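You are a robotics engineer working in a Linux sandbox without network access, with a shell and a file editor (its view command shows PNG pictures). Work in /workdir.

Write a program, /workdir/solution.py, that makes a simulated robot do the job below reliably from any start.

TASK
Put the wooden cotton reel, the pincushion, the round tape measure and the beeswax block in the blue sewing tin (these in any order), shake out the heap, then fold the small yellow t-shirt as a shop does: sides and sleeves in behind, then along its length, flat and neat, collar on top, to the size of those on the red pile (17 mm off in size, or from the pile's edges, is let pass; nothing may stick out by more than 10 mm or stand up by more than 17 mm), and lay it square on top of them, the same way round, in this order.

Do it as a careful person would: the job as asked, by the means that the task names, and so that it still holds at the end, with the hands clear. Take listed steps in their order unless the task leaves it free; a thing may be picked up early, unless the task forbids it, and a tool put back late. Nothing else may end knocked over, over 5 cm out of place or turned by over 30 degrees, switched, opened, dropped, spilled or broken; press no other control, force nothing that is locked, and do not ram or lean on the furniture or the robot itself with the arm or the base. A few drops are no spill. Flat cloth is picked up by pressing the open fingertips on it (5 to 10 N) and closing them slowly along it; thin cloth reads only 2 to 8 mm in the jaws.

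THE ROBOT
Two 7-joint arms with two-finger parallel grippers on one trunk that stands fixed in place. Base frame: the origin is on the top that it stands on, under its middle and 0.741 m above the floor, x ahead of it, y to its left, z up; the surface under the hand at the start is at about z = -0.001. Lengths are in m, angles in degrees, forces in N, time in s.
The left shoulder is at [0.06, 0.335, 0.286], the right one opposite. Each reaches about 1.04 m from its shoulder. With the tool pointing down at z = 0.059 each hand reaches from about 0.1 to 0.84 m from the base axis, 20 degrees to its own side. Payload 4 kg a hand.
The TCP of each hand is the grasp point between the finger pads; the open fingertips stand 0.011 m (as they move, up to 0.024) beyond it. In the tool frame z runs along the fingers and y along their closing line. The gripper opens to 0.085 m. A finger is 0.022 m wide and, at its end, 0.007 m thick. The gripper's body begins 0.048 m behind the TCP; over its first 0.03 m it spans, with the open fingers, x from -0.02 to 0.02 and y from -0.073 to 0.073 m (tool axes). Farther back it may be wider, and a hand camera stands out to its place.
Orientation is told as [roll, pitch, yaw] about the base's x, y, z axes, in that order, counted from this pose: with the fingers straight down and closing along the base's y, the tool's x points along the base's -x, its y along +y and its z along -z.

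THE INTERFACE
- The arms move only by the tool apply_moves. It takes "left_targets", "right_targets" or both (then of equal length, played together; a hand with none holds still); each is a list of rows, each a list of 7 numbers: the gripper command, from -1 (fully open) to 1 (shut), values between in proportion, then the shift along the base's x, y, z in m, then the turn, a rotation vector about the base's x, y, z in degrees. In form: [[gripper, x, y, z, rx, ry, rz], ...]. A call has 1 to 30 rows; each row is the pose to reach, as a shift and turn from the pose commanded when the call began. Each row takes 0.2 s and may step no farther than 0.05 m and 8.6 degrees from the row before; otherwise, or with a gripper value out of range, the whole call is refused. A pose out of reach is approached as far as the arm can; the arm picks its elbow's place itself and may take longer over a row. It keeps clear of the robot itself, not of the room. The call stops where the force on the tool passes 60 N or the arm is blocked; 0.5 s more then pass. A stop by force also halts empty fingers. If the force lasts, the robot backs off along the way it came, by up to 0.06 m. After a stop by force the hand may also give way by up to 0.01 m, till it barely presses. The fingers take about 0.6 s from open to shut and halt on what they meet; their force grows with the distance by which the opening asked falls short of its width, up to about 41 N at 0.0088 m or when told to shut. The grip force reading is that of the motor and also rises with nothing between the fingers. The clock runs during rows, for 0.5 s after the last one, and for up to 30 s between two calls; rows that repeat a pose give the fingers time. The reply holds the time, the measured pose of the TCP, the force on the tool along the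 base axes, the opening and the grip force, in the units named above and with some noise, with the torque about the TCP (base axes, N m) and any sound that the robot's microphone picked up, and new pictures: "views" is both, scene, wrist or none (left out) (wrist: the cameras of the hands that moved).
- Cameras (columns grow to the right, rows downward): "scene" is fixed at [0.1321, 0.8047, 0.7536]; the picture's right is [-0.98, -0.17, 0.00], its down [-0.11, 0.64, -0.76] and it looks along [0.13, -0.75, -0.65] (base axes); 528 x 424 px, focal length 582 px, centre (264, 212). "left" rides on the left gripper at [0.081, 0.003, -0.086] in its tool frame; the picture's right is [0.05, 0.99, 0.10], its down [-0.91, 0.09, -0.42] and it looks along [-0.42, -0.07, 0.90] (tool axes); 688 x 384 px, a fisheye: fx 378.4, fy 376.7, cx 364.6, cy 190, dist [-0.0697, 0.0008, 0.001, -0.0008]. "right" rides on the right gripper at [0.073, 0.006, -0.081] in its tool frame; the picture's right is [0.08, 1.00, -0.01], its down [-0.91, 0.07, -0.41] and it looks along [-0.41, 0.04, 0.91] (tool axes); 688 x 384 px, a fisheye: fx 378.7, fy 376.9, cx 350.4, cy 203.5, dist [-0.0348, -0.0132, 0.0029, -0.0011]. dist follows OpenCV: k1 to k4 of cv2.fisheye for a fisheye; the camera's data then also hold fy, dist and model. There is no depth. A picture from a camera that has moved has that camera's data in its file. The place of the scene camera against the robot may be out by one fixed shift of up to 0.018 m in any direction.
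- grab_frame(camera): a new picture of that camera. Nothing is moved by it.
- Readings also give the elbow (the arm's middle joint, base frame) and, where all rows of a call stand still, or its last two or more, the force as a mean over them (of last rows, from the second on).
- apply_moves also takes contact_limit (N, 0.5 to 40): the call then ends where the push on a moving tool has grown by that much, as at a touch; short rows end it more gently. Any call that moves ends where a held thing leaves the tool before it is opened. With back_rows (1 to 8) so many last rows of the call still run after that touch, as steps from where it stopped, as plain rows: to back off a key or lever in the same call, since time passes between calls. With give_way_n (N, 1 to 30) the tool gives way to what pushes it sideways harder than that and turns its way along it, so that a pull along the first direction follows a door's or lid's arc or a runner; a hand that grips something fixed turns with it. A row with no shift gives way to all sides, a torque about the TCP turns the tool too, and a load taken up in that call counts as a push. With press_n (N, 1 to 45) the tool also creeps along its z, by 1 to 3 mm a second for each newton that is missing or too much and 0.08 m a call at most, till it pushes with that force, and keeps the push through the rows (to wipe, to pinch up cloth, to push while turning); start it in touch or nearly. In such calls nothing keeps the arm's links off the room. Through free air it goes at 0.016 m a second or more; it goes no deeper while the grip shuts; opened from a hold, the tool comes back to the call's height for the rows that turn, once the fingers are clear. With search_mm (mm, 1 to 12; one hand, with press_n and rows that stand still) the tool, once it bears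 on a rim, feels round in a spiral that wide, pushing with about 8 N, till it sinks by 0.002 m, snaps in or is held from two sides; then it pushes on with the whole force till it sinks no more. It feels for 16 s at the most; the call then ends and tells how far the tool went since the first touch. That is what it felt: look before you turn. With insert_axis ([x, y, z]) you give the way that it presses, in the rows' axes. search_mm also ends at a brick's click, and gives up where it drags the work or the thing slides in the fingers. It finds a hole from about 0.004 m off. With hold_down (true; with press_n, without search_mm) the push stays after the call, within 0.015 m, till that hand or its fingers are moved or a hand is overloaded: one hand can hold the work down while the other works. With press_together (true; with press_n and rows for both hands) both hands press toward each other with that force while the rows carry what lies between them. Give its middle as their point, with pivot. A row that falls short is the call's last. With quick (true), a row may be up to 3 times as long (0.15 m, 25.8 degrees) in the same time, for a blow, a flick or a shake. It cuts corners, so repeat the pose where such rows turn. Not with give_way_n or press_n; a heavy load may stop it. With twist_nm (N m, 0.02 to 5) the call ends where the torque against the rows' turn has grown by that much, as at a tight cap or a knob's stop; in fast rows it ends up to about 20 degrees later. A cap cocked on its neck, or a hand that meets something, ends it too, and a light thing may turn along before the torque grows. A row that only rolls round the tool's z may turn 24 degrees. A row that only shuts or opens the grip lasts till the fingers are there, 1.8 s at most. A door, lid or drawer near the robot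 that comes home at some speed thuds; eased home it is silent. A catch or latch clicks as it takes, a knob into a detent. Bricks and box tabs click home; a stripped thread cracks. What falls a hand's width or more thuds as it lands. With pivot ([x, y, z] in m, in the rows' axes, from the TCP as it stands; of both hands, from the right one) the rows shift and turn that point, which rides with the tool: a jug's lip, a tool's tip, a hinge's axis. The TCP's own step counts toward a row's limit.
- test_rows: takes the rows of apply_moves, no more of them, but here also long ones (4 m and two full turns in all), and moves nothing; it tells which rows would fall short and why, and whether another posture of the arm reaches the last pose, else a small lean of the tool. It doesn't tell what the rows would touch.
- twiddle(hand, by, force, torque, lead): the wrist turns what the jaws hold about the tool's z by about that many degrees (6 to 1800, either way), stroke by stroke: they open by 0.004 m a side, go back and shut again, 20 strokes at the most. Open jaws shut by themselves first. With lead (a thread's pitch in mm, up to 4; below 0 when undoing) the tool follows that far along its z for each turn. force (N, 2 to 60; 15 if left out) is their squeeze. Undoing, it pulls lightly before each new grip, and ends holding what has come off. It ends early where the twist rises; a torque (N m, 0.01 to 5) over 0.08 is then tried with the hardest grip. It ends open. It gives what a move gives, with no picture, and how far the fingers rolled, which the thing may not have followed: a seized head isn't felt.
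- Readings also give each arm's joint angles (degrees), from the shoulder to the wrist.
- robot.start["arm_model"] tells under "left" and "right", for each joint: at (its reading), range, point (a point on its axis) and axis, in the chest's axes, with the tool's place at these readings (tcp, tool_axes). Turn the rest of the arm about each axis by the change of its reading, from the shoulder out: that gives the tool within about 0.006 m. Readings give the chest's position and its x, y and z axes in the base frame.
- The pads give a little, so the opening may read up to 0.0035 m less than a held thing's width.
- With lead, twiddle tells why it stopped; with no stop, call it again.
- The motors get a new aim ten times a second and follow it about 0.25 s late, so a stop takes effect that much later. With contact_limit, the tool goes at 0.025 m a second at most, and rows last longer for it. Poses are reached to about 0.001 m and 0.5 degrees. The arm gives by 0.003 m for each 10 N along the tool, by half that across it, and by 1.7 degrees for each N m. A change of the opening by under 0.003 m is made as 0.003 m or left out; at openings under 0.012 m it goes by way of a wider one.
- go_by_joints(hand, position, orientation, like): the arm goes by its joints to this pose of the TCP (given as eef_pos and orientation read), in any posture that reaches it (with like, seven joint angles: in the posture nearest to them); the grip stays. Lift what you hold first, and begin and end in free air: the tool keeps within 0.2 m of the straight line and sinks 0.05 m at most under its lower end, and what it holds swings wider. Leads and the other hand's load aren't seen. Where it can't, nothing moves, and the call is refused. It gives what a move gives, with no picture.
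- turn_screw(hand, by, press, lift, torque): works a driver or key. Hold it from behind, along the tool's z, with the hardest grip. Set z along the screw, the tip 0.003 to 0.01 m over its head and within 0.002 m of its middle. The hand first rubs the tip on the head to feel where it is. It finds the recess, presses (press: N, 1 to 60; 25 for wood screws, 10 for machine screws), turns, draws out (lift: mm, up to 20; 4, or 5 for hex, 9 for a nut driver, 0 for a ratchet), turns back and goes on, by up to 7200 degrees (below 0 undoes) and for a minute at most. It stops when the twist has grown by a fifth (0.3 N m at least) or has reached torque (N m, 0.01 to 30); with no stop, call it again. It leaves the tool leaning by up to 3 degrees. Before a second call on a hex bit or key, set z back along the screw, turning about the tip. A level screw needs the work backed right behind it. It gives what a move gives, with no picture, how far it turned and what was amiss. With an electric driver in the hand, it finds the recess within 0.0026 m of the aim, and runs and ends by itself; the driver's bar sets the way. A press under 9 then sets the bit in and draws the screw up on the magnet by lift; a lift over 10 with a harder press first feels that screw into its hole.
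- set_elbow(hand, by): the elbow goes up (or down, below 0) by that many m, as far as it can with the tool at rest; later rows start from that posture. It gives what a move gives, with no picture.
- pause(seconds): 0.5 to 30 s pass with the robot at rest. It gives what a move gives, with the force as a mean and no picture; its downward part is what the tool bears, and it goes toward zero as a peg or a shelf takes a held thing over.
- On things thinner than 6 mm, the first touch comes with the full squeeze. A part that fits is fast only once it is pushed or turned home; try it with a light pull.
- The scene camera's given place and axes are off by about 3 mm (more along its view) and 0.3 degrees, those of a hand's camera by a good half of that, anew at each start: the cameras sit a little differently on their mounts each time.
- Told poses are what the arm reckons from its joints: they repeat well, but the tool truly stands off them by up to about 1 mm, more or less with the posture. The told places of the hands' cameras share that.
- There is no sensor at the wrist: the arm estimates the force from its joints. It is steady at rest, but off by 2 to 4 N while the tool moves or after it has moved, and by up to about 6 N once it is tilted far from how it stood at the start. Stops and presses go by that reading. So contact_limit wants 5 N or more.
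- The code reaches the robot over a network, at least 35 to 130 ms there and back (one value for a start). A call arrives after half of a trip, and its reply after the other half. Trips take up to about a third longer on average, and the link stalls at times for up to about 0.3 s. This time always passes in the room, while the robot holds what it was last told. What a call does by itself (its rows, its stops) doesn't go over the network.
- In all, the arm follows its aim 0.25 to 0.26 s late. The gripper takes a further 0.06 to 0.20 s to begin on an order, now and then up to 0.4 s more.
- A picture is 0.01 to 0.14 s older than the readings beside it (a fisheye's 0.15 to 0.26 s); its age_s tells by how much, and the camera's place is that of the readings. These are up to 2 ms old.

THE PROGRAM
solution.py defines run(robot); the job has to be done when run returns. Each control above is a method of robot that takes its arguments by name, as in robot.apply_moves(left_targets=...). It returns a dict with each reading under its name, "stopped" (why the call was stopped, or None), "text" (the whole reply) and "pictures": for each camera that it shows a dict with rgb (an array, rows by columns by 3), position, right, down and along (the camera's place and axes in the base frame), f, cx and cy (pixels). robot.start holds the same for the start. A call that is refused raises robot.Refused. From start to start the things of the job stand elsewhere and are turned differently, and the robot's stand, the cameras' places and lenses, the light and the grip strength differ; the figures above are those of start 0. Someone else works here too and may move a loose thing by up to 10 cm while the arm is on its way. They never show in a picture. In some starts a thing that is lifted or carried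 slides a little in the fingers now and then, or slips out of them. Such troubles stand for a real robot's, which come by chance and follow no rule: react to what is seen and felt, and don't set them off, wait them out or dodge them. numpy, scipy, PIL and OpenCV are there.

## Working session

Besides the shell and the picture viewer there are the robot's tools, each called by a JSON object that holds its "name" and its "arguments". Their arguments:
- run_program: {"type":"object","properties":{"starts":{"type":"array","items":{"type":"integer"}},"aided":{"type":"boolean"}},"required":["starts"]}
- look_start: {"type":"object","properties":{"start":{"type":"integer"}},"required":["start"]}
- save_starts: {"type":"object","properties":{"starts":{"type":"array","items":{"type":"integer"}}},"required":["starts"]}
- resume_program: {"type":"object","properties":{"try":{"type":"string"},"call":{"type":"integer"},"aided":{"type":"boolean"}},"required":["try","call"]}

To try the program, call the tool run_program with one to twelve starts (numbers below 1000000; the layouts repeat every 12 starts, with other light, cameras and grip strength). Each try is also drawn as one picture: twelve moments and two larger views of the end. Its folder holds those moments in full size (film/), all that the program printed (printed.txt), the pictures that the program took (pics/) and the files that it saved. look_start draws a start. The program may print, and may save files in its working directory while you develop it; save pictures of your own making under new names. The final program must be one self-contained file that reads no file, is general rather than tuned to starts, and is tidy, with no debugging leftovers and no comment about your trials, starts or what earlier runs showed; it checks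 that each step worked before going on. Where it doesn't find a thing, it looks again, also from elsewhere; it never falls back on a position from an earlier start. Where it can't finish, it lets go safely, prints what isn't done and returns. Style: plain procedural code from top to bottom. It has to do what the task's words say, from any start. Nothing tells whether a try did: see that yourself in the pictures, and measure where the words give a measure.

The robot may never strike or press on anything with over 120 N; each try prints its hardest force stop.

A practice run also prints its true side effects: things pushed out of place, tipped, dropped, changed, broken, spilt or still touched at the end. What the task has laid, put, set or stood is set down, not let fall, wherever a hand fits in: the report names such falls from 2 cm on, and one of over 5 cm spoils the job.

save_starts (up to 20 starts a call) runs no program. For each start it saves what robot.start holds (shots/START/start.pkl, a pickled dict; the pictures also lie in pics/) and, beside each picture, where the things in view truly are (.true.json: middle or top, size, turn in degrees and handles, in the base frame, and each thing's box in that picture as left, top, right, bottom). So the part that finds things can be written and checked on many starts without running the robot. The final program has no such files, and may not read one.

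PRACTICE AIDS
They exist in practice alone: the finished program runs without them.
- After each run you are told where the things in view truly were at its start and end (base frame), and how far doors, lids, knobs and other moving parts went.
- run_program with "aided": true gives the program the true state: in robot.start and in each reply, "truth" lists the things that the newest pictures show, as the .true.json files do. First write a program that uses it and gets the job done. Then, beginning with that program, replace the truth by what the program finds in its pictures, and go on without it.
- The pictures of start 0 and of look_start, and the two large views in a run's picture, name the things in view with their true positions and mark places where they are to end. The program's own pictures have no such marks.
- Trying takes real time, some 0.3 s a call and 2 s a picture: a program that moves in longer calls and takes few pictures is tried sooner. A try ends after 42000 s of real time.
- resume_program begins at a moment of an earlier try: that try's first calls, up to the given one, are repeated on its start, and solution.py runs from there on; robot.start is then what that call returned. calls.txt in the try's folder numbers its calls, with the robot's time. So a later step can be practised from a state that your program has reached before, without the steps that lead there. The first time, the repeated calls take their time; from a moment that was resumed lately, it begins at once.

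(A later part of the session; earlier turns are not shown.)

```bash
cd /workdir && ls dev runs && wc -l dev/*.py && cat dev/b.sh dev/ed.py dev/y_params.py && cat dev/a_motion.py
```

```text
dev:
a_motion.py
b.sh
b_vision.py
c_room.py
chk.py
crop.py
d_things.py
e.py
e_cloth.py
ed.py
f_pile.py
fake.py
fitik.py
g_job.py
gaps.py
geo.py
keys.pkl
kin.py
l.sh
lay.py
layouts.pkl
lib0.py
maps.py
maps0.py
maps1.py
mk.py
mosaic.py
o.sh
off.py
old
plot.py
pre.py
res.py
sc.py
seen.pkl
sheet.py
st.py
sum.sh
tab.py
top.py
v.py
y_params.py
z_dev.py
z_exp.py

runs:
002_start1
004_start0
005_start8
006_start11
006_start2
006_start7
006_start9
008_start20
008_start32
008_start44
008_start8
009_start8
010_start8
011_start8
012_start8
013_start8
014_start20
014_start32
014_start44
014_start56
015_start20
015_start32
015_start44
015_start56
015_start68
015_start8
015_start80
015_start92
016_start20
016_start32
016_start44
016_start8
017_start20
017_start32
017_start44
017_start56
017_start68
017_start8
018_start20
018_start32
018_start44
018_start56
018_start68
018_start8
018_start80
018_start92
019_start68
020_start68
021_start68
022_start68
023_start0
023_start1
023_start10
023_start11
023_start2
023_start3
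023_start4
023_start5
023_start6
023_start7
023_start9
024_start68
025_start68
026_start68
027_start68
028_start68
029_start0
029_start1
029_start10
029_start11
029_start2
029_start3
029_start4
029_start5
029_start6
029_start7
029_start8
029_start9
030_start0
030_start1
030_start10
030_start11
030_start2
030_start3
030_start4
030_start5
030_start6
030_start7
030_start8
030_start9
   495 dev/a_motion.py
   197 dev/b_vision.py
   138 dev/c_room.py
    15 dev/chk.py
    14 dev/crop.py
   126 dev/d_things.py
    42 dev/e.py
   240 dev/e_cloth.py
     4 dev/ed.py
   142 dev/f_pile.py
    34 dev/fake.py
    20 dev/fitik.py
   161 dev/g_job.py
    11 dev/gaps.py
    40 dev/geo.py
    22 dev/kin.py
    12 dev/lay.py
   101 dev/lib0.py
    25 dev/maps.py
    24 dev/maps0.py
    22 dev/maps1.py
    17 dev/mk.py
    10 dev/mosaic.py
    38 dev/off.py
    15 dev/plot.py
    31 dev/pre.py
    27 dev/res.py
    27 dev/sc.py
    19 dev/sheet.py
    23 dev/st.py
    39 dev/tab.py
    33 dev/top.py
     9 dev/v.py
     1 dev/y_params.py
    55 dev/z_dev.py
    34 dev/z_exp.py
  2263 total
#!/bin/bash
cd /workdir; python3 dev/mk.py dev/a_motion.py dev/b_vision.py dev/c_room.py dev/d_things.py dev/e_cloth.py dev/f_pile.py dev/g_job.py dev/y_params.py dev/z_dev.py dev/z_exp.py dev/e.py
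export OMP_NUM_THREADS=1
[ $# -gt 0 ] && printf '%s\n' "$@" | xargs -P 2 -I{} sh -c 'python3 dev/fake.py $(echo {} | tr , " ") >/dev/null'
for s in "$@"; do f=/tmp/dry${s%%,*}/out.txt; echo -n "$s: "; grep -oE " t [0-9.]+" $f | tail -1 | tr '\n' ' '; grep -E "^cost|^[A-Za-z]*Error|^Failed|Starting|line .* in " $f | sed 's/|.*//; s/ *File.*py", line [0-9]* *, in//' | tr '\n' ';' | cut -c1-420; echo; done
def sub(f,a,b):
    f='/workdir/dev/'+f+'.py'; s=open(f).read(); assert a in s,(f,a); open(f,'w').write(s.replace(a,b))
def cut(f,a,b,new):
    f='/workdir/dev/'+f+'.py'; s=open(f).read(); i=s.index(a); j=s.index(b,i) if b else len(s); open(f,'w').write(s[:i]+new+s[j:])
P = dict(wide={'left': 0.11, 'right': 0.1}, high=0.15, more=(0.003, 0.005), arc=0.2, ys=(-0.07, 0.07), deep=0.04, tries=1, stretch=0.0, over=0.007)
import contextlib
import itertools

import cv2
import numpy as np
from scipy import ndimage
from scipy.sparse import csgraph
from scipy.spatial.transform import Rotation

HANDS = ('left', 'right')
OTHER = {'left': 'right', 'right': 'left'}
UP = np.array([0.0, 0.0, 1.0])
WIDEST = 0.085                      # opening of the jaws
TIP = 0.024                         # from the TCP to the shut fingertips
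WRIST = 0.31                        # from the wrist joint to the TCP
UPPER_ARM, FOREARM = 0.421, 0.314
TABLE = (1.45, 0.80)                # along the back wall, and out from it
SHELF_DEPTH, SHELF_HEIGHT = 0.34, 0.785
BRACKET_HEIGHT = 0.655
DRAWN_IN = (-18, 0, 120, 0, 78)     # joints 2 to 6 with the hand close to the pedestal
BARRED = 1000.0                     # the cost of what can't be done

st = {}                             # the robot, its newest readings and what has been found


class Failed(Exception):
    """A step could not be done."""


def expect(true, trouble):
    if not true:
        raise Failed(trouble)


# ---------------------------------------------------------------- geometry

def length(v):
    return np.linalg.norm(v, axis=-1)


def unit(v):
    return np.asarray(v, float) / (np.linalg.norm(v, axis=-1, keepdims=True) + 1e-12)


def heading(degrees):
    a = np.radians(degrees)
    return np.stack([np.cos(a), np.sin(a), 0 * a], -1)


def bearing(v):
    return np.degrees(np.arctan2(v[..., 1], v[..., 0]))


def wrap(degrees, period=360.0):
    return (degrees + period / 2) % period - period / 2


def at(point, height=0.0):
    """The place at this height above the table."""
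    return np.array([point[0], point[1], st['table_z'] + height])


def turn(vector):
    return Rotation.from_rotvec(vector, degrees=True).as_matrix()


def turn_between(first, second):
    return Rotation.from_matrix(second @ first.T).as_rotvec(degrees=True)


def tool(facing, lean=0.0, toward=0.0):
    """Tool axes: fingers down with the camera on the side `facing`, then leant to point `toward`."""
    return turn(lean * heading(toward - 90)) @ np.column_stack([heading(facing), heading(facing - 90), -UP])


def into(frame, points):
    """Points of the base frame as seen from a frame (x, y, yaw) on the table."""
    return (np.asarray(points)[..., :2] - frame[:2]) @ heading(frame[2] + np.array([0, 90]))[:, :2].T


def out_of(frame, points, height=0.0):
    """Points given in a frame (x, y, yaw) on the table, as places in the base frame."""
    return at(frame, height) + np.asarray(points, float) @ heading(frame[2] + np.array([0, 90]))


def placed(frames, points):
    """Where points given in a frame lie, for any number of frames."""
    x, y = heading(frames[..., None, 2])[..., :2], heading(frames[..., None, 2] + 90)[..., :2]
    return frames[..., None, :2] + points[:, :1] * x + points[:, 1:] * y


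def shifted(frame, x, y=0.0, yaw=0.0):
    return np.r_[out_of(frame, (x, y))[:2], frame[2] + yaw]


def lattice(low, high, count=8):
    return np.reshape(np.stack(np.meshgrid(*np.linspace(low, high, count).T), -1), (-1, 2))


def patch(frame, low, high, height=0.0):
    """Places that cover a rectangle given in a frame."""
    return out_of(frame, lattice(low, high), height)


def footprint(size, count=6):
    return lattice(-np.array(size[:2]) / 2, np.array(size[:2]) / 2, count)


def beside(frame, size, points):
    """How far points lie outside a rectangle; below zero inside it."""
    out = np.abs(into(frame, points)) - np.array(size[:2]) / 2
    return length(np.maximum(out, 0)) + np.minimum(out.max(-1), 0)


def lack(value, wanted, scale):
    """A cost that grows as a value falls short of what is wanted."""
    return (np.maximum(wanted - value, 0) / scale) ** 2


# ---------------------------------------------------------------- the arms' model

def pose(hand):
    """The place of the fingertips and the tool's axes."""
    axes = Rotation.from_euler('xyz', st['now'][hand + '_orientation'], degrees=True).as_matrix() @ tool(180)
    return st['now'][hand + '_eef_pos'] + TIP * axes[:, 2], axes


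def joints(hand):
    return np.array(st['now'][hand + '_joint angles'], float)


def holds(hand):
    return st['gap'][hand] == 0


def shoulder(hand):
    return st['arm'][hand]['shoulder']


def read_arms(start):
    st['arm'] = {}
    for hand in HANDS:
        arm = st['arm'][hand] = {key: np.array(value, float) for key, value in start['arm_model'][hand].items()}
        points = np.vstack([arm['point'], arm['tcp'] + TIP * arm['tool_axes'][2]]) + start['chest position']
        arm.update(foot=points[0], link=np.diff(points, axis=0), shoulder=np.r_[points[0, :2], points[1, 2]],
                   cross=np.cross(np.eye(3), unit(arm['axis'])[:, None]))


def kinematics(hand, q):
    """Fingertips, tool axes, and a point and the direction of each joint's axis, for any number of postures."""
    arm = st['arm'][hand]
    a = np.radians(q - arm['at'])[..., None, None]
    turns = np.eye(3) + np.sin(a) * arm['cross'] + (1 - np.cos(a)) * (arm['cross'] @ arm['cross'])
    for i in range(1, 7):
        turns[..., i, :, :] = turns[..., i - 1, :, :] @ turns[..., i, :, :]
    links = (turns @ arm['link'][..., None])[..., 0]
    ends = arm['foot'] + np.cumsum(links, -2)
    return ends[..., 6, :], turns[..., 6, :, :] @ arm['tool_axes'].T, ends - links, (turns @ arm['axis'][..., None])[..., 0]


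def settle(hand, q, tip, axes, free=np.ones(7)):
    """Joint angles for poses by the least change from q, as the arm finds them, and whether they get there."""
    for _ in range(9):
        now, now_axes, points, directions = kinematics(hand, q)
        spin = axes @ np.swapaxes(now_axes, -1, -2)
        error = np.concatenate([tip - now, 0.5 * (spin - np.swapaxes(spin, -1, -2))[..., [2, 0, 1], [1, 2, 0]]], -1)
        there = (np.abs(error).max(-1) < 0.001) & (np.trace(spin, axis1=-1, axis2=-2) > 2)
        if there.all():
            break
        columns = np.concatenate([np.cross(directions, now[..., None, :] - points), directions], -1) * free[:, None]
        square = np.swapaxes(columns, -1, -2) @ columns + 1e-5 * np.eye(6)
        change = np.degrees(columns @ np.linalg.solve(square, error[..., None]))[..., 0]
        q = q + change * np.minimum(1, 25 / (np.abs(change).max(-1, keepdims=True) + 1e-9))
    return q, there


def postures(hand, tip, axes, twist):
    """Elbow-up joint angles for a row of poses, with the upper arm twisted as given, and whether they get there."""
    wrist = tip - (TIP + WRIST) * axes[:, :, 2] - shoulder(hand)
    span = np.clip(length(wrist), 0.2, 0.73)
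    lift = np.arccos((UPPER_ARM ** 2 + span ** 2 - FOREARM ** 2) / (2 * UPPER_ARM * span))
    q = np.zeros((len(axes), 7))
    q[:, 0] = bearing(wrist) * st['arm'][hand]['axis'][0, 2]
    q[:, 1] = np.degrees(np.arccos(unit(wrist)[:, 2]) - lift)
    q[:, 3] = np.degrees(np.arccos((span ** 2 - UPPER_ARM ** 2 - FOREARM ** 2) / (2 * UPPER_ARM * FOREARM)))
    _, straight, _, directions = kinematics(hand, q)
    m = np.swapaxes(straight, 1, 2) @ axes
    angles = np.degrees([np.arctan2(m[:, 1, 2], m[:, 0, 2]), np.arccos(np.clip(m[:, 2, 2], -1, 1)), np.arctan2(m[:, 2, 1], -m[:, 2, 0])]).T
    angles = np.where(np.abs(angles[:, :1]) > 110, wrap(angles * [1, -1, 1] + [180, 0, 180]), angles)
    q[:, 4:] = angles * np.sign((directions[:, 4:] @ straight)[:, [0, 1, 2], [2, 1, 2]])
    for part in (0.5, 1):
        q[:, 2] = part * twist
        q, there = settle(hand, q, tip, axes, free=np.array([1, 1, 0, 1, 1, 1, 1]))
    return wrap(q), there


def joint_room(hand, q):
    """Degrees to the nearest end of a joint, or to a nearly straight elbow."""
    limits = st['arm'][hand]['range']
    return np.minimum(np.minimum(q - limits[:, 0], limits[:, 1] - q).min(-1), np.abs(q[..., 3]) - 10)


def arm_balls(hand, q):
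    """The arm as balls (x, y, z, radius): pedestal, upper arm, forearm, hand and fingers."""
    tip, axes, points, _ = kinematics(hand, q)
    top, elbow, wrist, gap = shoulder(hand), points[..., 3:4, :], points[..., 5:6, :], st['gap'][hand]
    parts = [(0, 0, -0.274, 0.045), (0, 0, -0.224, 0.042), (0, 0, -0.174, 0.042), (0, 0, -0.129, 0.042),
             (0.055, 0.02, -0.184, 0.03), (0.055, -0.02, -0.184, 0.03), (0.083, 0, -0.117, 0.024), (-0.045, 0, -0.144, 0.02)]
    for side in (-1, 1):
        parts += [(0, side * (0.035 + 0.22 * gap), -0.09, 0.02), (0, side * (0.015 + gap / 2), -0.052, 0.016),
                  (0, side * (0.004 + gap / 2), -0.019, 0.011)]
    parts = np.array(parts)
    centres = np.concatenate([top + 0 * elbow - np.array([0.25, 0.19, 0.13, 0.07, 0])[:, None] * UP,
                              top + np.linspace(0.2, 1, 5)[:, None] * (elbow - top),
                              elbow + np.linspace(0.25, 1, 4)[:, None] * (wrist - elbow),
                              tip[..., None, :] + parts[:, :3] @ np.swapaxes(axes, -1, -2)], -2)
    radii = np.r_[[0.05] * 4, 0.068, 0.058, 0.05, 0.05, 0.055, 0.062, 0.054, 0.046, 0.045, 0.052, parts[:, 3]]
    return np.concatenate([centres, radii[:, None] + 0 * centres[..., :1]], -1)


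def ball_gap(some, others):
    a, b = some[..., :3], others[..., :3]
    squares = (a * a).sum(-1)[..., None] + (b * b).sum(-1)[..., None, :] - 2 * a @ np.swapaxes(b, -1, -2)
    return (np.sqrt(np.abs(squares)) - some[..., None, 3] - others[..., None, :, 3]).min((-1, -2))


MAST = np.array([(0, 0, 0.03, 0.055), (0.025, 0, 0.09, 0.038), (-0.05, 0, 0.105, 0.035), (-0.085, 0, 0.11, 0.035)]
                + [(-0.005 - 0.2 * z, 0, 0.11 + z, 0.02) for z in np.arange(0.03, 0.9, 0.03)])


def room_gap(balls):
    """The least distance of an arm from the walls, the shelf, the table, what stands on it and its own pedestal."""
    moving = balls[..., 5:, :]
    along, out = np.moveaxis(into(st['table'], moving), -1, 0)
    height, radius = moving[..., 2] - st['table_z'], moving[..., 3]
    shelf = np.hypot(np.maximum(out - SHELF_DEPTH, 0), np.maximum(SHELF_HEIGHT - height, 0))
    shelf[..., :6] += 0.02          # the elbow passes under it even at its highest
    strut = BRACKET_HEIGHT + (SHELF_HEIGHT - BRACKET_HEIGHT) * out / 0.28
    bracket = np.hypot(np.minimum(np.abs(along - 0.015), np.abs(along - TABLE[0] + 0.015)),
                       np.maximum.reduce([0.9 * (strut - height), out - 0.28, 0 * out]))
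    gaps = [along, out, shelf, bracket]
    for frame, size in st['boxes'].values():
        gaps.append(np.hypot(np.maximum(beside(frame, size, moving), 0), np.maximum(height - size[2], 0)))
    return np.minimum.reduce([(np.minimum.reduce(gaps) - radius).min(-1), (height - radius)[..., :-6].min(-1),
                              ball_gap(moving, MAST), ball_gap(balls[..., 15:, :], balls[..., :7, :])])


# ---------------------------------------------------------------- planning

LEANS = np.array([np.zeros(3)] + [lean * heading(side) for lean in (8, 16, 25, 35, 46, 58, 72, 86) for side in range(0, 360, 30)])


def cut_up(paths, step, swing):
    """Each hand's waypoints (place, axes, a size) with so many put between that no step or turn is too large."""
    result = {hand: [path[0]] for hand, path in paths.items()}
    for k in range(1, max(map(len, paths.values()))):
        legs = {hand: (result[hand][-1], path[min(k, len(path) - 1)]) for hand, path in paths.items()}
        turns = {hand: turn_between(a[1], b[1]) for hand, (a, b) in legs.items()}
        count = int(np.ceil(max(max(length(b[0] - a[0]) / step, length(turns[hand]) / swing, 1) for hand, (a, b) in legs.items())))
        for hand, (a, b) in legs.items():
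            result[hand] += [(a[0] + f * (b[0] - a[0]), turn(f * turns[hand]) @ a[1], (1 - f) * abs(a[2]) + f * abs(b[2]))
                             for f in np.arange(1, count) / count] + [b]
    return result


def strain(hand, q, there, other):
    """The cost of postures: it grows near joint ends, near the room and near the other arm's balls."""
    balls = arm_balls(hand, q)
    gap, room = np.minimum(room_gap(balls), ball_gap(balls, other)), joint_room(hand, q)
    return lack(gap, 0.03, 0.01) + lack(room, 15, 6) + lack(np.abs(q[..., 5]), 20, 12) + BARRED * (~there | (gap < 0.004) | (room < 2.5))


def best_leans(hand, nodes, others, anew):
    """The cheapest way to lean one tool along its nodes (place, axes, lean allowed): cost, axes and postures.

    An allowance below zero keeps the closing line level, so that both fingertips touch together.
    """
    layers = []
    for (tip, wanted, slack), other in zip(nodes, others):
        leans = LEANS[(length(LEANS) <= abs(slack) + 0.5) & ((slack > 0) | (np.abs(LEANS[:, 0]) < 0.1))]
        axes, own = wanted @ turn(leans), 2 * (length(leans) / max(abs(slack), 1)) ** 2
        if layers:
            total = cost[:, None] + 8 * length(layers[-1][0][:, None, :, 2] - axes[:, :, 2]) ** 2
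            back = total.argmin(0)
            q, there = settle(hand, layers[-1][1][back], tip, axes)
            cost = total.min(0) + own + strain(hand, q, there, other) + (np.abs(q - layers[-1][1][back]).max(1) / 40) ** 4
        elif anew:
            twist = np.repeat([0, 25, -25, 55, -55], len(axes))
            axes, back = np.tile(axes, (5, 1, 1)), None
            q, there = postures(hand, tip, axes, twist)
            cost = np.tile(own, 5) + (twist / 60) ** 2 + strain(hand, q, there, other)
        else:
            axes, q, back, cost = pose(hand)[1][None], joints(hand)[None], None, np.zeros(1)
        layers.append((axes, q, back))
    best, chosen = cost.argmin(), []
    for axes, q, back in layers[::-1]:
        chosen.insert(0, (axes[best], q[best]))
        best = None if back is None else back[best]
    return cost.min(), [axes for axes, _ in chosen], np.array([q for _, q in chosen])


def plan(paths, anew=False):
    """Leans and postures for waypoints (place, axes, lean allowed); `anew` leaves the first posture free."""
    nodes = cut_up(paths, 0.09, 30)
    count = len(next(iter(nodes.values())))
    balls = {hand: [arm_balls(hand, joints(hand))[:5 if hand in paths or anew and not holds(hand) else None]] * count
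             for hand in HANDS}
    result = {'cost': {}, 'path': {}, 'q': {}}
    for hand in list(paths) * len(paths):
        result['cost'][hand], axes, result['q'][hand] = best_leans(hand, nodes[hand], balls[OTHER[hand]], anew)
        result['path'][hand] = [(node[0], a) for node, a in zip(nodes[hand], axes)]
        balls[hand] = arm_balls(hand, result['q'][hand])
    return dict(result, cost=sum(result['cost'].values()))


def cheapest(plans, good=0):
    """The cheapest of some plans, or the first that is good enough."""
    best = {'cost': np.inf}
    for one in plans:
        best = min(best, one, key=lambda one: one['cost'])
        if best['cost'] < good:
            break
    return best


def half_turned(path):
    return [(tip, axes * [-1, -1, 1], slack) for tip, axes, slack in path]


def plan_either_way(paths):
    """The best plan from a free posture, with each tool as given or half a turn round."""
    choices = [[(plan({hand: way}, True)['cost'], hand, way) for way in (path, half_turned(path))] for hand, path in paths.items()]
    best = {'cost': np.inf}
    for choice in sorted(itertools.product(*choices), key=lambda choice: sum(c[0] for c in choice)):
        if sum(c[0] for c in choice) < best['cost'] - 1:
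            best = cheapest([best, plan({hand: way for _, hand, way in choice}, True)])
    return best


# ---------------------------------------------------------------- moving

def command(name, **arguments):
    st['now'] = getattr(st['robot'], name)(**arguments)
    return st['now']


def jaw(hand):
    return st['now'][hand + '_finger_gap']


def force(hand):
    return np.array(st['now'][hand + '_ft_force'])


def grip_value(gap):
    return float(np.clip(1 - 2 * gap / WIDEST, -1, 1))


def check_rows(rows):
    """Refuse rows in which an arm would fall short or come to touch something."""
    balls = {hand: arm_balls(hand, joints(hand)) for hand in HANDS}
    for hand in rows:
        angles = [joints(hand)]
        for tip, axes, _ in rows[hand][1:]:
            q, there = settle(hand, angles[-1], tip, axes)
            if not there or joint_room(hand, q) < -2:
                raise Failed('the %s arm does not reach' % hand)
            angles.append(q)
        balls[hand] = arm_balls(hand, np.array(angles))
    gaps = np.minimum.reduce([room_gap(balls[hand]) for hand in rows] + [ball_gap(*balls.values())])
    if gaps.min() < min(0, gaps[0]) - 0.004:
        raise Failed('an arm has no room for its move')


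def move(paths, pace=0.045, rest=0, **options):
    """Go along waypoints (fingertips, axes, opening; None keeps one), `pace` metres a row; False if stopped."""
    full = {}
    for hand, path in paths.items():
        full[hand] = [(*pose(hand), st['gap'][hand])]
        for given in path:
            full[hand].append(tuple(old if new is None else new for old, new in zip(full[hand][-1], (*given, None, None))))
    rows = cut_up(full, pace, 24 if options.get('quick') else 8)
    check_rows(rows)
    rows = {hand: [(tip - TIP * axes[:, 2], axes, gap) for tip, axes, gap in row + row[-1:] * rest] for hand, row in rows.items()}
    for first in range(0, len(next(iter(rows.values()))) - 1, 30):
        targets = {}
        for hand, row in rows.items():
            (origin, origin_axes, _), *part = row[first:first + 31]
            targets[hand + '_targets'] = [[grip_value(gap), *(p - origin), *turn_between(origin_axes, axes)] for p, axes, gap in part]
            st['gap'][hand] = float(part[-1][2])
        if command('apply_moves', **targets, **options)['stopped']:
            return False
    return True


def upright(hand):
    """The tool's axes without its lean."""
    axes = pose(hand)[1]
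    return turn(unit(np.cross(axes[:, 2], -UP)) * np.degrees(np.arccos(np.clip(-axes[2, 2], -1, 1)))) @ axes


def carry(paths, **options):
    """Go along waypoints (fingertips, axes, lean allowed), leaning the tools as the arms need."""
    best = plan({hand: [(pose(hand)[0], upright(hand), 90)] + path for hand, path in paths.items()})
    return move({hand: path[1:] for hand, path in best['path'].items()}, **options)


def joint_line(first, second):
    return np.linspace(first, second, 3 + int(np.abs(second - first)[:6].max() / 4 + abs(second - first)[6] / 20))[1:-1]


def is_free(hand, q, other, floor):
    """Which postures keep the least gap and the hand's least height given in `floor`."""
    balls = arm_balls(hand, q)
    return (np.minimum(room_gap(balls), ball_gap(balls, other)) >= floor[0]) & ((balls[:, 13:, 2] - balls[:, 13:, 3]).min(1) >= floor[1])


def joint_route(hand, goal):
    """Postures that lead to the goal by straight lines in the joints; None if no way is found."""
    now = joints(hand)
    other = arm_balls(OTHER[hand], joints(OTHER[hand]))
    ends = arm_balls(hand, np.array([now, goal]))
    if ball_gap(ends[1], other) < 0:
        return None
    floor = (min(0.014, room_gap(ends).min(), ball_gap(ends, other).min()) - 0.002,
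             min(st['table_z'] + 0.14, (ends[:, 13:, 2] - ends[:, 13:, 3]).min()) - 0.01)
    chance = np.random.default_rng(0)
    spread = np.linspace(4, 45, 240)[:, None] * [1, 0.6, 1, 0.6, 0.5, 0.6, 0.3]
    vias = now + np.clip(chance.uniform(-0.3, 1.3, (len(spread), 1)), 0, 1) * (goal - now) + chance.normal(0, spread)
    vias[:100:4, 1:6] = DRAWN_IN + chance.normal(0, spread[:100:4, 1:6])
    nodes = np.vstack([now, goal, vias[(joint_room(hand, vias) > 4) & is_free(hand, vias, other, floor)]])
    costs = np.abs(nodes[:, None] - nodes).max(2) + 15
    for _ in range(1500):
        route, onward = [0], csgraph.dijkstra(costs, indices=1, return_predecessors=True)[1]
        if onward[0] < 0:
            break
        while route[-1] != 1 and is_free(hand, joint_line(nodes[route[-1]], nodes[onward[route[-1]]]), other, floor).all():
            route.append(onward[route[-1]])
        if route[-1] == 1:
            return list(nodes[route[1:]])
        blocked = [route[-1], onward[route[-1]]]
        costs[blocked] += 4
        costs[blocked, blocked[::-1]] = np.inf
    return None


def go_to_posture(hand, goal):
    """Take an empty hand through free air to these joint angles; False if no way is found."""
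    route = joint_route(hand, goal) if np.abs(goal - joints(hand)).max() > 1 else []
    while route:
        tip, axes, _, _ = kinematics(hand, route[0])
        orientation = Rotation.from_matrix(axes @ tool(180).T).as_euler('xyz', degrees=True)
        try:
            command('go_by_joints', hand=hand, position=(tip - TIP * axes[:, 2]).tolist(),
                    orientation=orientation.tolist(), like=route[0].tolist())
        except st['robot'].Refused:
            if np.abs(route[0] - joints(hand)).max() < 15:
                return False
            route.insert(0, (route[0] + joints(hand)) / 2)
            continue
        if st['now']['stopped']:
            raise Failed('the %s arm was stopped on its way' % hand)
        route.pop(0)
    return route is not None


def make_way(hand, balls):
    """Park an empty hand well clear of these balls, unless it is so already; False if no way is found."""
    if holds(hand) or ball_gap(arm_balls(hand, joints(hand))[6:], balls) > 0.035:
        return True
    side, far, high = (np.ravel(a) for a in np.meshgrid(np.arange(-170, 171, 10), (0.23, 0.28, 0.35, 0.45), (0.17, 0.3)))
    tips = at(shoulder(hand)) + far[:, None] * heading(side) + high[:, None] * UP
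    q, there = postures(hand, tips, np.array([tool(s) for s in side]), 0)
    q[:, 6] = np.clip(joints(hand)[6], -150, 150)
    cost = (strain(hand, q, there, arm_balls(OTHER[hand], joints(OTHER[hand]))) + np.abs(q - joints(hand)).max(1) / 30
            + lack(ball_gap(arm_balls(hand, q)[:, 6:], balls), 0.08, 0.015))
    return any(go_to_posture(hand, q[i]) for i in np.argsort(cost)[:24:3] if cost[i] < BARRED)


def begin(best):
    """Take the empty hands to where a plan begins, and an idle hand out of its way."""
    def arrive(hand):
        if hand in best['q']:
            return go_to_posture(hand, best['q'][hand][0])
        return make_way(hand, arm_balls(OTHER[hand], best['q'][OTHER[hand]]).reshape(-1, 4))

    expect(best['cost'] < BARRED, 'the arms do not reach')
    order = sorted(HANDS, key=lambda hand: hand in best['q'])
    for first, second in (order, order, order[::-1]):
        there = arrive(first)
        if arrive(second) and (there or arrive(first)):
            return
        for hand in (hand for hand in (second, first, second) if not holds(hand)):
            go_to_posture(hand, np.r_[joints(hand)[0], DRAWN_IN, joints(hand)[6]])
    raise Failed('the arms find no way')
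```

```bash
cd /workdir && cat dev/b_vision.py dev/c_room.py
```

```text
# ---------------------------------------------------------------- pictures

CELL, REACH = 0.002, 0.4            # a pixel of a map of the table, and how far a map reaches from its middle


def project(picture, points):
    """Where points of the base frame lie in a hand camera's picture."""
    offset = np.asarray(points) - picture['position']
    x, y, z = offset @ picture['right'], offset @ picture['down'], offset @ picture['along']
    radius = np.hypot(x, y) + 1e-9
    angle = np.minimum(np.arctan2(radius, z), 1.35)
    scale = angle * np.polyval([*picture['dist'][::-1], 1], angle * angle) / radius
    return np.stack([picture['cx'] + picture['f'] * x * scale, picture['cy'] + picture['fy'] * y * scale], -1)


def rays(picture, pixels):
    """The directions in which a hand camera sees these pixels."""
    flat = (np.asarray(pixels, float) - [picture['cx'], picture['cy']]) / [picture['f'], picture['fy']]
    angle = length(flat)
    for _ in range(8):
        angle = length(flat) / np.polyval([*picture['dist'][::-1], 1], angle * angle)
    across = unit(flat) @ np.array([picture['right'], picture['down']])
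    return across * np.sin(angle)[..., None] + np.cos(angle)[..., None] * picture['along']


def on_level(picture, pixels, height):
    """Where these pixels lie if they are at this height above the table."""
    directions = rays(picture, pixels)
    return picture['position'] + directions * (st['table_z'] + height - picture['position'][2]) / np.minimum(directions[..., 2:], -0.01)


def robot_in(picture, hand):
    """The pixels that the robot's own parts hide."""
    hidden = np.zeros(picture['rgb'].shape[:2], np.uint8)
    tip, axes = pose(hand)
    half = jaw(hand) / 2
    for side in (-1, 1):
        finger = [(x, side * y, z) for x in (-0.014, 0.014) for y, z in
                  ((half - 0.002, 0.002), (half + 0.01, 0.002), (half - 0.002, -0.055), (half + 0.024, -0.05))]
        knuckle = [(x, side * y, z) for x in (-0.022, 0.022) for y, z in
                   ((half - 0.002, -0.04), (half + 0.022, -0.04), (0, -0.1), (half + 0.035, -0.1))]
        for part in (finger, knuckle):
            cv2.fillConvexPoly(hidden, cv2.convexHull(project(picture, tip + part @ axes.T).astype(np.int32)), 1)
    links = [arm_balls(hand, joints(hand))[:12], arm_balls(OTHER[hand], joints(OTHER[hand]))]
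    balls = np.vstack([MAST, *links, *((link[1:] + link[:-1]) / 2 for link in links)])
    sight = unit(balls[:, :3] - picture['position'])
    across = unit(np.cross(sight, [0.3, 0.5, 0.8]))
    rings = heading(np.arange(0, 360, 30))[:, :2] @ np.stack([across, np.cross(sight, across)], 1)
    for ring in project(picture, balls[:, None, :3] + rings * (balls[:, None, 3:] + 0.008))[sight @ picture['along'] > 0.2]:
        cv2.fillConvexPoly(hidden, ring.astype(np.int32), 1)
    return hidden > 0


def look(hand):
    """A new picture from a hand's camera."""
    picture = dict(st['robot'].grab_frame(camera=hand)['pictures'][hand])
    picture['hidden'] = robot_in(picture, hand)
    return picture


def colours(picture):
    return np.moveaxis(cv2.GaussianBlur(picture['rgb'].astype(np.float32), (0, 0), 0.8) + 1, -1, 0)


def yellowness(picture):
    red, green, blue = colours(picture)
    return (np.minimum(red, green) - blue) / (np.maximum(red, green) + 40)


def redness(picture):
    red, green, _ = colours(picture)
    return 4 * (red - green) / (red + green)


def greenness(picture):
    red, green, blue = colours(picture)
    return 2.5 * (green - (red + blue) / 2 - np.maximum(np.maximum(red, blue) - green, 0)) / green


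def blueness(picture):
    red, green, blue = colours(picture)
    return 3 * (blue - np.maximum(red, green)) / blue


def whiteness(picture):
    return colours(picture).min(0) / 100 - 0.8


def creaminess(picture):
    red, green, blue = colours(picture)
    return np.minimum(red, green) / 100 - 0.7 - np.maximum(blue - green, 0) / 50


def not_table(picture):
    return 3 * np.maximum.reduce([redness(picture), blueness(picture), 3 * yellowness(picture) - 0.4]) - 0.3


def grid(reach, cell):
    steps = cell * np.arange(-round(reach / cell), round(reach / cell) + 1)
    return np.stack(np.meshgrid(steps, steps, indexing='ij'), -1)


def sample(picture, values, points):
    """The values that a picture has at a grid of points, and how well it shows each of them."""
    pixels = project(picture, points).astype(np.float32)
    clear = cv2.distanceTransform(np.pad(~picture['hidden'][1:-1, 1:-1], 1).astype(np.uint8), cv2.DIST_L2, 3)
    steep = np.clip(unit(picture['position'] - points)[..., 2], 0, 1)
    weight = cv2.remap(np.clip((clear - 1) / 10, 0, 1), pixels, None, cv2.INTER_LINEAR) * steep ** 6
    return cv2.remap(values.astype(np.float32), pixels, None, cv2.INTER_LINEAR), weight


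def from_above(pictures, measure, frame, reach, height):
    """A map round a frame of what `measure` finds in the pictures, and where the map is known."""
    points = out_of(frame, grid(reach, CELL), height)
    values, weights = np.moveaxis([sample(picture, measure(picture), points) for picture in pictures], 1, 0)
    return (values * weights).sum(0) / (weights.sum(0) + 1e-9), weights.sum(0) > 1e-4


def read_cameras(start):
    """Each hand camera's data in its tool's frame, counted from the fingertips."""
    st['camera'] = {}
    for hand in HANDS:
        picture, (tip, axes) = start['pictures'][hand], pose(hand)
        st['camera'][hand] = dict(picture, position=(picture['position'] - tip) @ axes,
                                  **{key: picture[key] @ axes for key in ('right', 'down', 'along')})


def in_sight(hand, q, points):
    """For each posture, which points the camera would see above the fingers and past the other arm and the mast."""
    camera, (tip, axes, _, _) = st['camera'][hand], kinematics(hand, q)
    pixels = project(camera, (points - tip[:, None]) @ axes)
    lowest = project(camera, [0.014, 0, 0])[1] - 6
    framed = (pixels > 8).all(-1) & (pixels < [camera['rgb'].shape[1] - 8, lowest]).all(-1)
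    eye = (tip + axes @ camera['position'])[:, None]
    balls = np.vstack([MAST, arm_balls(OTHER[hand], joints(OTHER[hand])), arm_balls(hand, joints(hand))[:5]])
    to_balls, sight = balls[:, :3] - eye, points - eye
    along = np.clip(unit(sight) @ np.swapaxes(to_balls, 1, 2), 0, length(sight)[..., None])
    return framed & ((to_balls ** 2).sum(-1)[:, None] - along ** 2 > (balls[:, 3] + 0.012) ** 2).all(-1), sight


def view(points, heights=(0.42, 0.52, 0.6), most=2, enough=0.98):
    """Pictures by the empty hands that together show these points from above."""
    pictures, wanted = [], np.ones(len(points), bool)
    while len(pictures) < most and wanted.mean() > 1 - enough:
        middle, choices = points[wanted].mean(0), []
        aside = np.vstack([np.zeros(3), *(far * heading(np.arange(0, 360, 45)) for far in (0.1, 0.22))])
        eyes = np.array([at(middle + shift, height) for shift in aside for height in heights for _ in range(12)])
        for hand in (hand for hand in HANDS if not holds(hand)):
            camera, other = st['camera'][hand], arm_balls(OTHER[hand], joints(OTHER[hand]))
            axes = np.tile([tool(facing) for facing in st['table'][2] + np.arange(0, 360, 30)], (len(eyes) // 12, 1, 1))
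            swing = np.cross(axes @ rays(camera, [camera['cx'], 0.68 * camera['cy']]), unit(middle - eyes))
            axes = turn(unit(swing) * np.degrees(np.arcsin(length(swing)))[:, None]) @ axes
            q, there = postures(hand, eyes - axes @ camera['position'], axes, 0)
            cost = strain(hand, q, there, other) + np.abs(q - joints(hand)).max(1) / 60
            q, cost = np.vstack([joints(hand), q[cost < BARRED]]), np.r_[-1, cost[cost < BARRED]]
            seen, sight = in_sight(hand, q, points)
            cost += 40 * (1 - seen * np.abs(unit(sight)[..., 2]))[:, wanted].mean(1) + 10 * length(sight).mean(1)
            for i in np.argsort(cost)[:24]:
                direct = is_free(hand, joint_line(joints(hand), q[i]), other, (0, 0)).all()
                choices.append((cost[i] - 6 * direct, hand, q[i], seen[i]))
        for _, hand, q, seen in sorted(choices, key=lambda choice: choice[0]):
            if pictures and not (seen & wanted).any():
                return pictures
            if go_to_posture(hand, q):
                break
        pictures.append(look(hand))
        wanted &= ~in_sight(hand, joints(hand)[None], points)[0][0]
    return pictures


def disc(radius):
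    return cv2.getStructuringElement(cv2.MORPH_ELLIPSE, (2 * radius + 1, 2 * radius + 1))


def outline_of(mask):
    """The outline of a map's largest blob, anticlockwise from above, in the map's frame; None if there is none."""
    contours, _ = cv2.findContours(mask.astype(np.uint8), cv2.RETR_EXTERNAL, cv2.CHAIN_APPROX_NONE)
    if not contours:
        return None
    return (max(contours, key=cv2.contourArea)[:, 0, ::-1] - (len(mask) - 1) / 2) * CELL


def area(outline):
    return cv2.contourArea(outline.astype(np.float32))


def filled(outline, reach=REACH):
    mask = np.zeros((int(2 * reach / CELL + 1.5),) * 2, np.uint8)
    return cv2.fillPoly(mask, [np.round((np.asarray(outline)[:, ::-1] + reach) / CELL).astype(np.int32)], 1) > 0


def overlap(first, second):
    """The share that two outlines have in common."""
    first, second = filled(first), filled(second)
    return (first & second).sum() / max((first | second).sum(), 1)


# ---------------------------------------------------------------- finding things

BOARD = (0.29, 0.19, 0.011)         # sizes: length, width, height
TIN, TIN_FLOOR = (0.17, 0.14, 0.035), 0.004
PILE = (0.229, 0.189, 0.042)
BASKET = (0.3, 0.23, 0.085)
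SIZES = {'pincushion': (0.048, 0.048, 0.04), 'tape measure': (0.05, 0.05, 0.018),
         'reel': (0.032, 0.032, 0.042), 'beeswax': (0.045, 0.028, 0.02)}

# How each thing looks from above: length, width, corner radius and height of its outline, and its colour.
LOOKS = {'board': (0.285, 0.185, 0, 0.011, not_table),
         'tin': (0.167, 0.137, 0.012, 0.035, blueness), 'pile': (0.206, 0.178, 0.012, 0.038, redness),
         'basket': (0.296, 0.226, 0.025, 0.075, not_table), 'pincushion': (0.048, 0.048, 0.024, 0.024, greenness),
         'tape measure': (0.05, 0.05, 0.025, 0.018, whiteness), 'reel': (0.032, 0.032, 0.016, 0.042, creaminess),
         'beeswax': (0.045, 0.028, 0.002, 0.02, creaminess)}
SURE = 0.72                         # the least score of a match that is believed


def level(points):
    """The height of the highest surface under some places: the table's, the board's or the pile's."""
    return max(size[2] * float(np.min(beside(st[name], size, points)) < 0) for name, size in (('board', BOARD), ('pile', PILE)))


def free_room(points, but=None):
    """How far places on the table lie from its edges, the robot's feet and what stands on it."""
    along, out = np.moveaxis(into(st['table'], points), -1, 0)
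    gaps = [along, out, TABLE[0] - along, TABLE[1] - out, length(points[..., :2]) - 0.05]
    gaps += [length(points[..., :2] - shoulder(hand)[:2]) - 0.055 for hand in HANDS]
    return np.min(gaps + [beside(*box, points) for name, box in st['boxes'].items() if name != but], 0)


def edge_directions(image, faint):
    """Cosine and sine of twice the direction of the edges in a map, fading where they are faint."""
    x, y = np.gradient(image, axis=(0, 1))
    return np.dstack([(x * x - y * y).sum(2), 2 * (x * y).sum(2)]) / ((x * x + y * y).sum(2, keepdims=True) + faint ** 2)


def template(name, yaw, cell):
    long, wide, corner, _, _ = LOOKS[name]
    out = (beside(np.array([0, 0, yaw]), (long - 2 * corner, wide - 2 * corner), grid(np.hypot(long, wide) / 2 + 2 * cell, cell)) - corner) / cell
    rim, inside, round_it = np.exp(-2 * out ** 2), out < 0, (out > 0) & (out < 0.1 * wide / cell)
    return np.dstack([edge_directions(out[..., None], 0.1) * rim[..., None] / rim.sum(),
                      0.6 * inside / inside.sum() - 0.4 * round_it / round_it.sum()]).astype(np.float32)


def find(pictures, name, near, reach, base=0.0, but=()):
    """The best match for a thing within reach of a place and outside some boxes: its frame and how good it is."""
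    long, wide, corner, height, colour = LOOKS[name]
    frame, cell = np.r_[near[:2], 0], max(long / 24, 0.002)
    yaws = np.arange(0, 180, 5.0) if 2 * corner < long else np.zeros(1)
    while True:
        half = np.hypot(long, wide) / 2 + 2 * cell
        points, total, weights = out_of(frame, grid(half + reach, cell), base + height), 0, 1e-4
        for picture in pictures:
            layers = np.dstack([np.log(picture['rgb'] + 40.0), np.clip(colour(picture), 0, 1)])
            values, weight = sample(picture, cv2.GaussianBlur(layers, (0, 0), np.clip(350 * cell, 1, 5)), points)
            weight = cv2.erode(weight, disc(1))[..., None]
            total, weights = total + weight * np.dstack([edge_directions(values[..., :3], 0.03 + 6 * min(cell, 0.01)), values[..., 3]]), weights + weight
        total[beside(shifted(st['table'], TABLE[0] / 2, TABLE[1] / 2), TABLE, points) > 0.02] = 0
        for box in but:
            total[beside(*box, points) < 0] = 0
        scores = np.array([cv2.matchTemplate((total / weights).astype(np.float32), template(name, yaw, cell), cv2.TM_CCORR) for yaw in yaws])
        k, *spot = np.unravel_index(scores.argmax(), scores.shape)
        frame = np.r_[out_of(frame, (np.array(spot) - (len(scores[k]) - 1) / 2) * cell)[:2], frame[2] + yaws[k]]
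        if cell < max(0.0011, long / 160):
            return frame, scores.max()
        reach, cell = 1.5 * cell, cell / 2.6
        yaws = np.degrees(2 * cell / long) * np.arange(-4, 5) if len(yaws) > 1 else yaws


def find_table(pictures):
    """The table's frame, in the corner of the two walls, from the edges of its green top."""
    rims = [np.zeros((0, 2))]
    for picture in pictures:
        red, green, blue = colours(picture)
        top = cv2.morphologyEx(((green > 1.13 * red) & (green > 1.08 * blue) & (green > 40)).astype(np.uint8), cv2.MORPH_OPEN, disc(2))
        contours, _ = cv2.findContours(top, cv2.RETR_EXTERNAL, cv2.CHAIN_APPROX_NONE)
        rims += [on_level(picture, contour[:, 0], 0)[:, :2] for contour in contours if cv2.contourArea(contour) > 3000]
    rim = np.vstack(rims)
    if len(rim) < 300:
        raise Failed('the table is not to be seen')
    angles = np.arange(-60, 60, 0.25)
    ahead = rim @ heading(angles)[:, :2].T
    at_wall = np.abs(ahead - np.percentile(ahead, 98, axis=0)) < 0.006
    best = at_wall.sum(0).argmax()
    left = heading(angles[best] + 90)
    right_wall = min(np.percentile(rim @ left[:2], 0.5) - 0.008, shoulder('right') @ left - 0.1)
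    corner = (np.median(ahead[at_wall[:, best], best]) + 0.008) * heading(angles[best]) + right_wall * left
    st['table'] = np.r_[corner[:2], angles[best] + 90]


def find_furnishings(pictures):
    """Find the board with the tin, the pile and the baskets; False if one of them is in doubt."""
    middle = out_of(st['table'], np.array(TABLE) / 2)
    st['tin'], tin = find(pictures, 'tin', middle, 0.7, BOARD[2])
    st['board'], board = find(pictures, 'board', st['tin'], 0.15)
    st['pile'], pile = find(pictures, 'pile', middle, 0.7, but=[(st['board'], BOARD)])
    st['boxes'], scores = {'pile': (st['pile'], PILE)}, [tin, board, pile]
    for name in ('one basket', 'other basket'):
        frame, score = find(pictures, 'basket', middle, 0.7, but=[(st['board'], BOARD), *st['boxes'].values()])
        st['boxes'][name] = (frame, BASKET)
        scores.append(score)
    return min(scores) > SURE


def feel_table():
    """Find the table's height by resting the fingertips on a bare place."""
    spots = patch(st['table'], (0.2, 0.14), (1.25, 0.38))
    off_board = beside(st['board'], BOARD, spots)
    spots = spots[np.argsort(lack(np.minimum(free_room(spots), off_board), 0.07, 0.03) + off_board)[:4]]
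    best = cheapest([plan({hand: [(spot + up * UP, upright(hand), slack) for up, slack in ((0.15, 25), (0.07, 8), (0, 0))]}, True)
                     for spot in spots for hand in HANDS])
    begin(best)
    (hand, (above, _, (spot, axes))), = best['path'].items()
    move({hand: [(spot + 0.016 * UP, axes, 0.02)]})
    for _ in range(8):
        before = pose(hand)[0][2]
        command('apply_moves', **{hand + '_targets': [[grip_value(0.02), 0, 0, 0, 0, 0, 0]] * 12}, press_n=7)
        if before - pose(hand)[0][2] < 0.002:
            st['table_z'] = pose(hand)[0][2]
            return move({hand: [above]})
    raise Failed('the table is not to be felt')


def survey():
    start = st['robot'].start
    pictures = [dict(start['pictures'][hand], hidden=robot_in(start['pictures'][hand], hand)) for hand in HANDS]
    find_table(pictures)
    for parts in (2, 4):
        for low, high in itertools.pairwise(np.linspace(0.05, TABLE[0] - 0.05, parts + 1)):
            points = patch(st['table'], (low, 0.1), (high, 0.68), 0.04)
            pictures += view(points, heights=(0.45, 0.55, 0.62), most=2, enough=0.88)
            find_table(pictures)
        if find_furnishings(pictures):
            return feel_table()
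    raise Failed('the tin, the pile or a basket is not to be seen')
```

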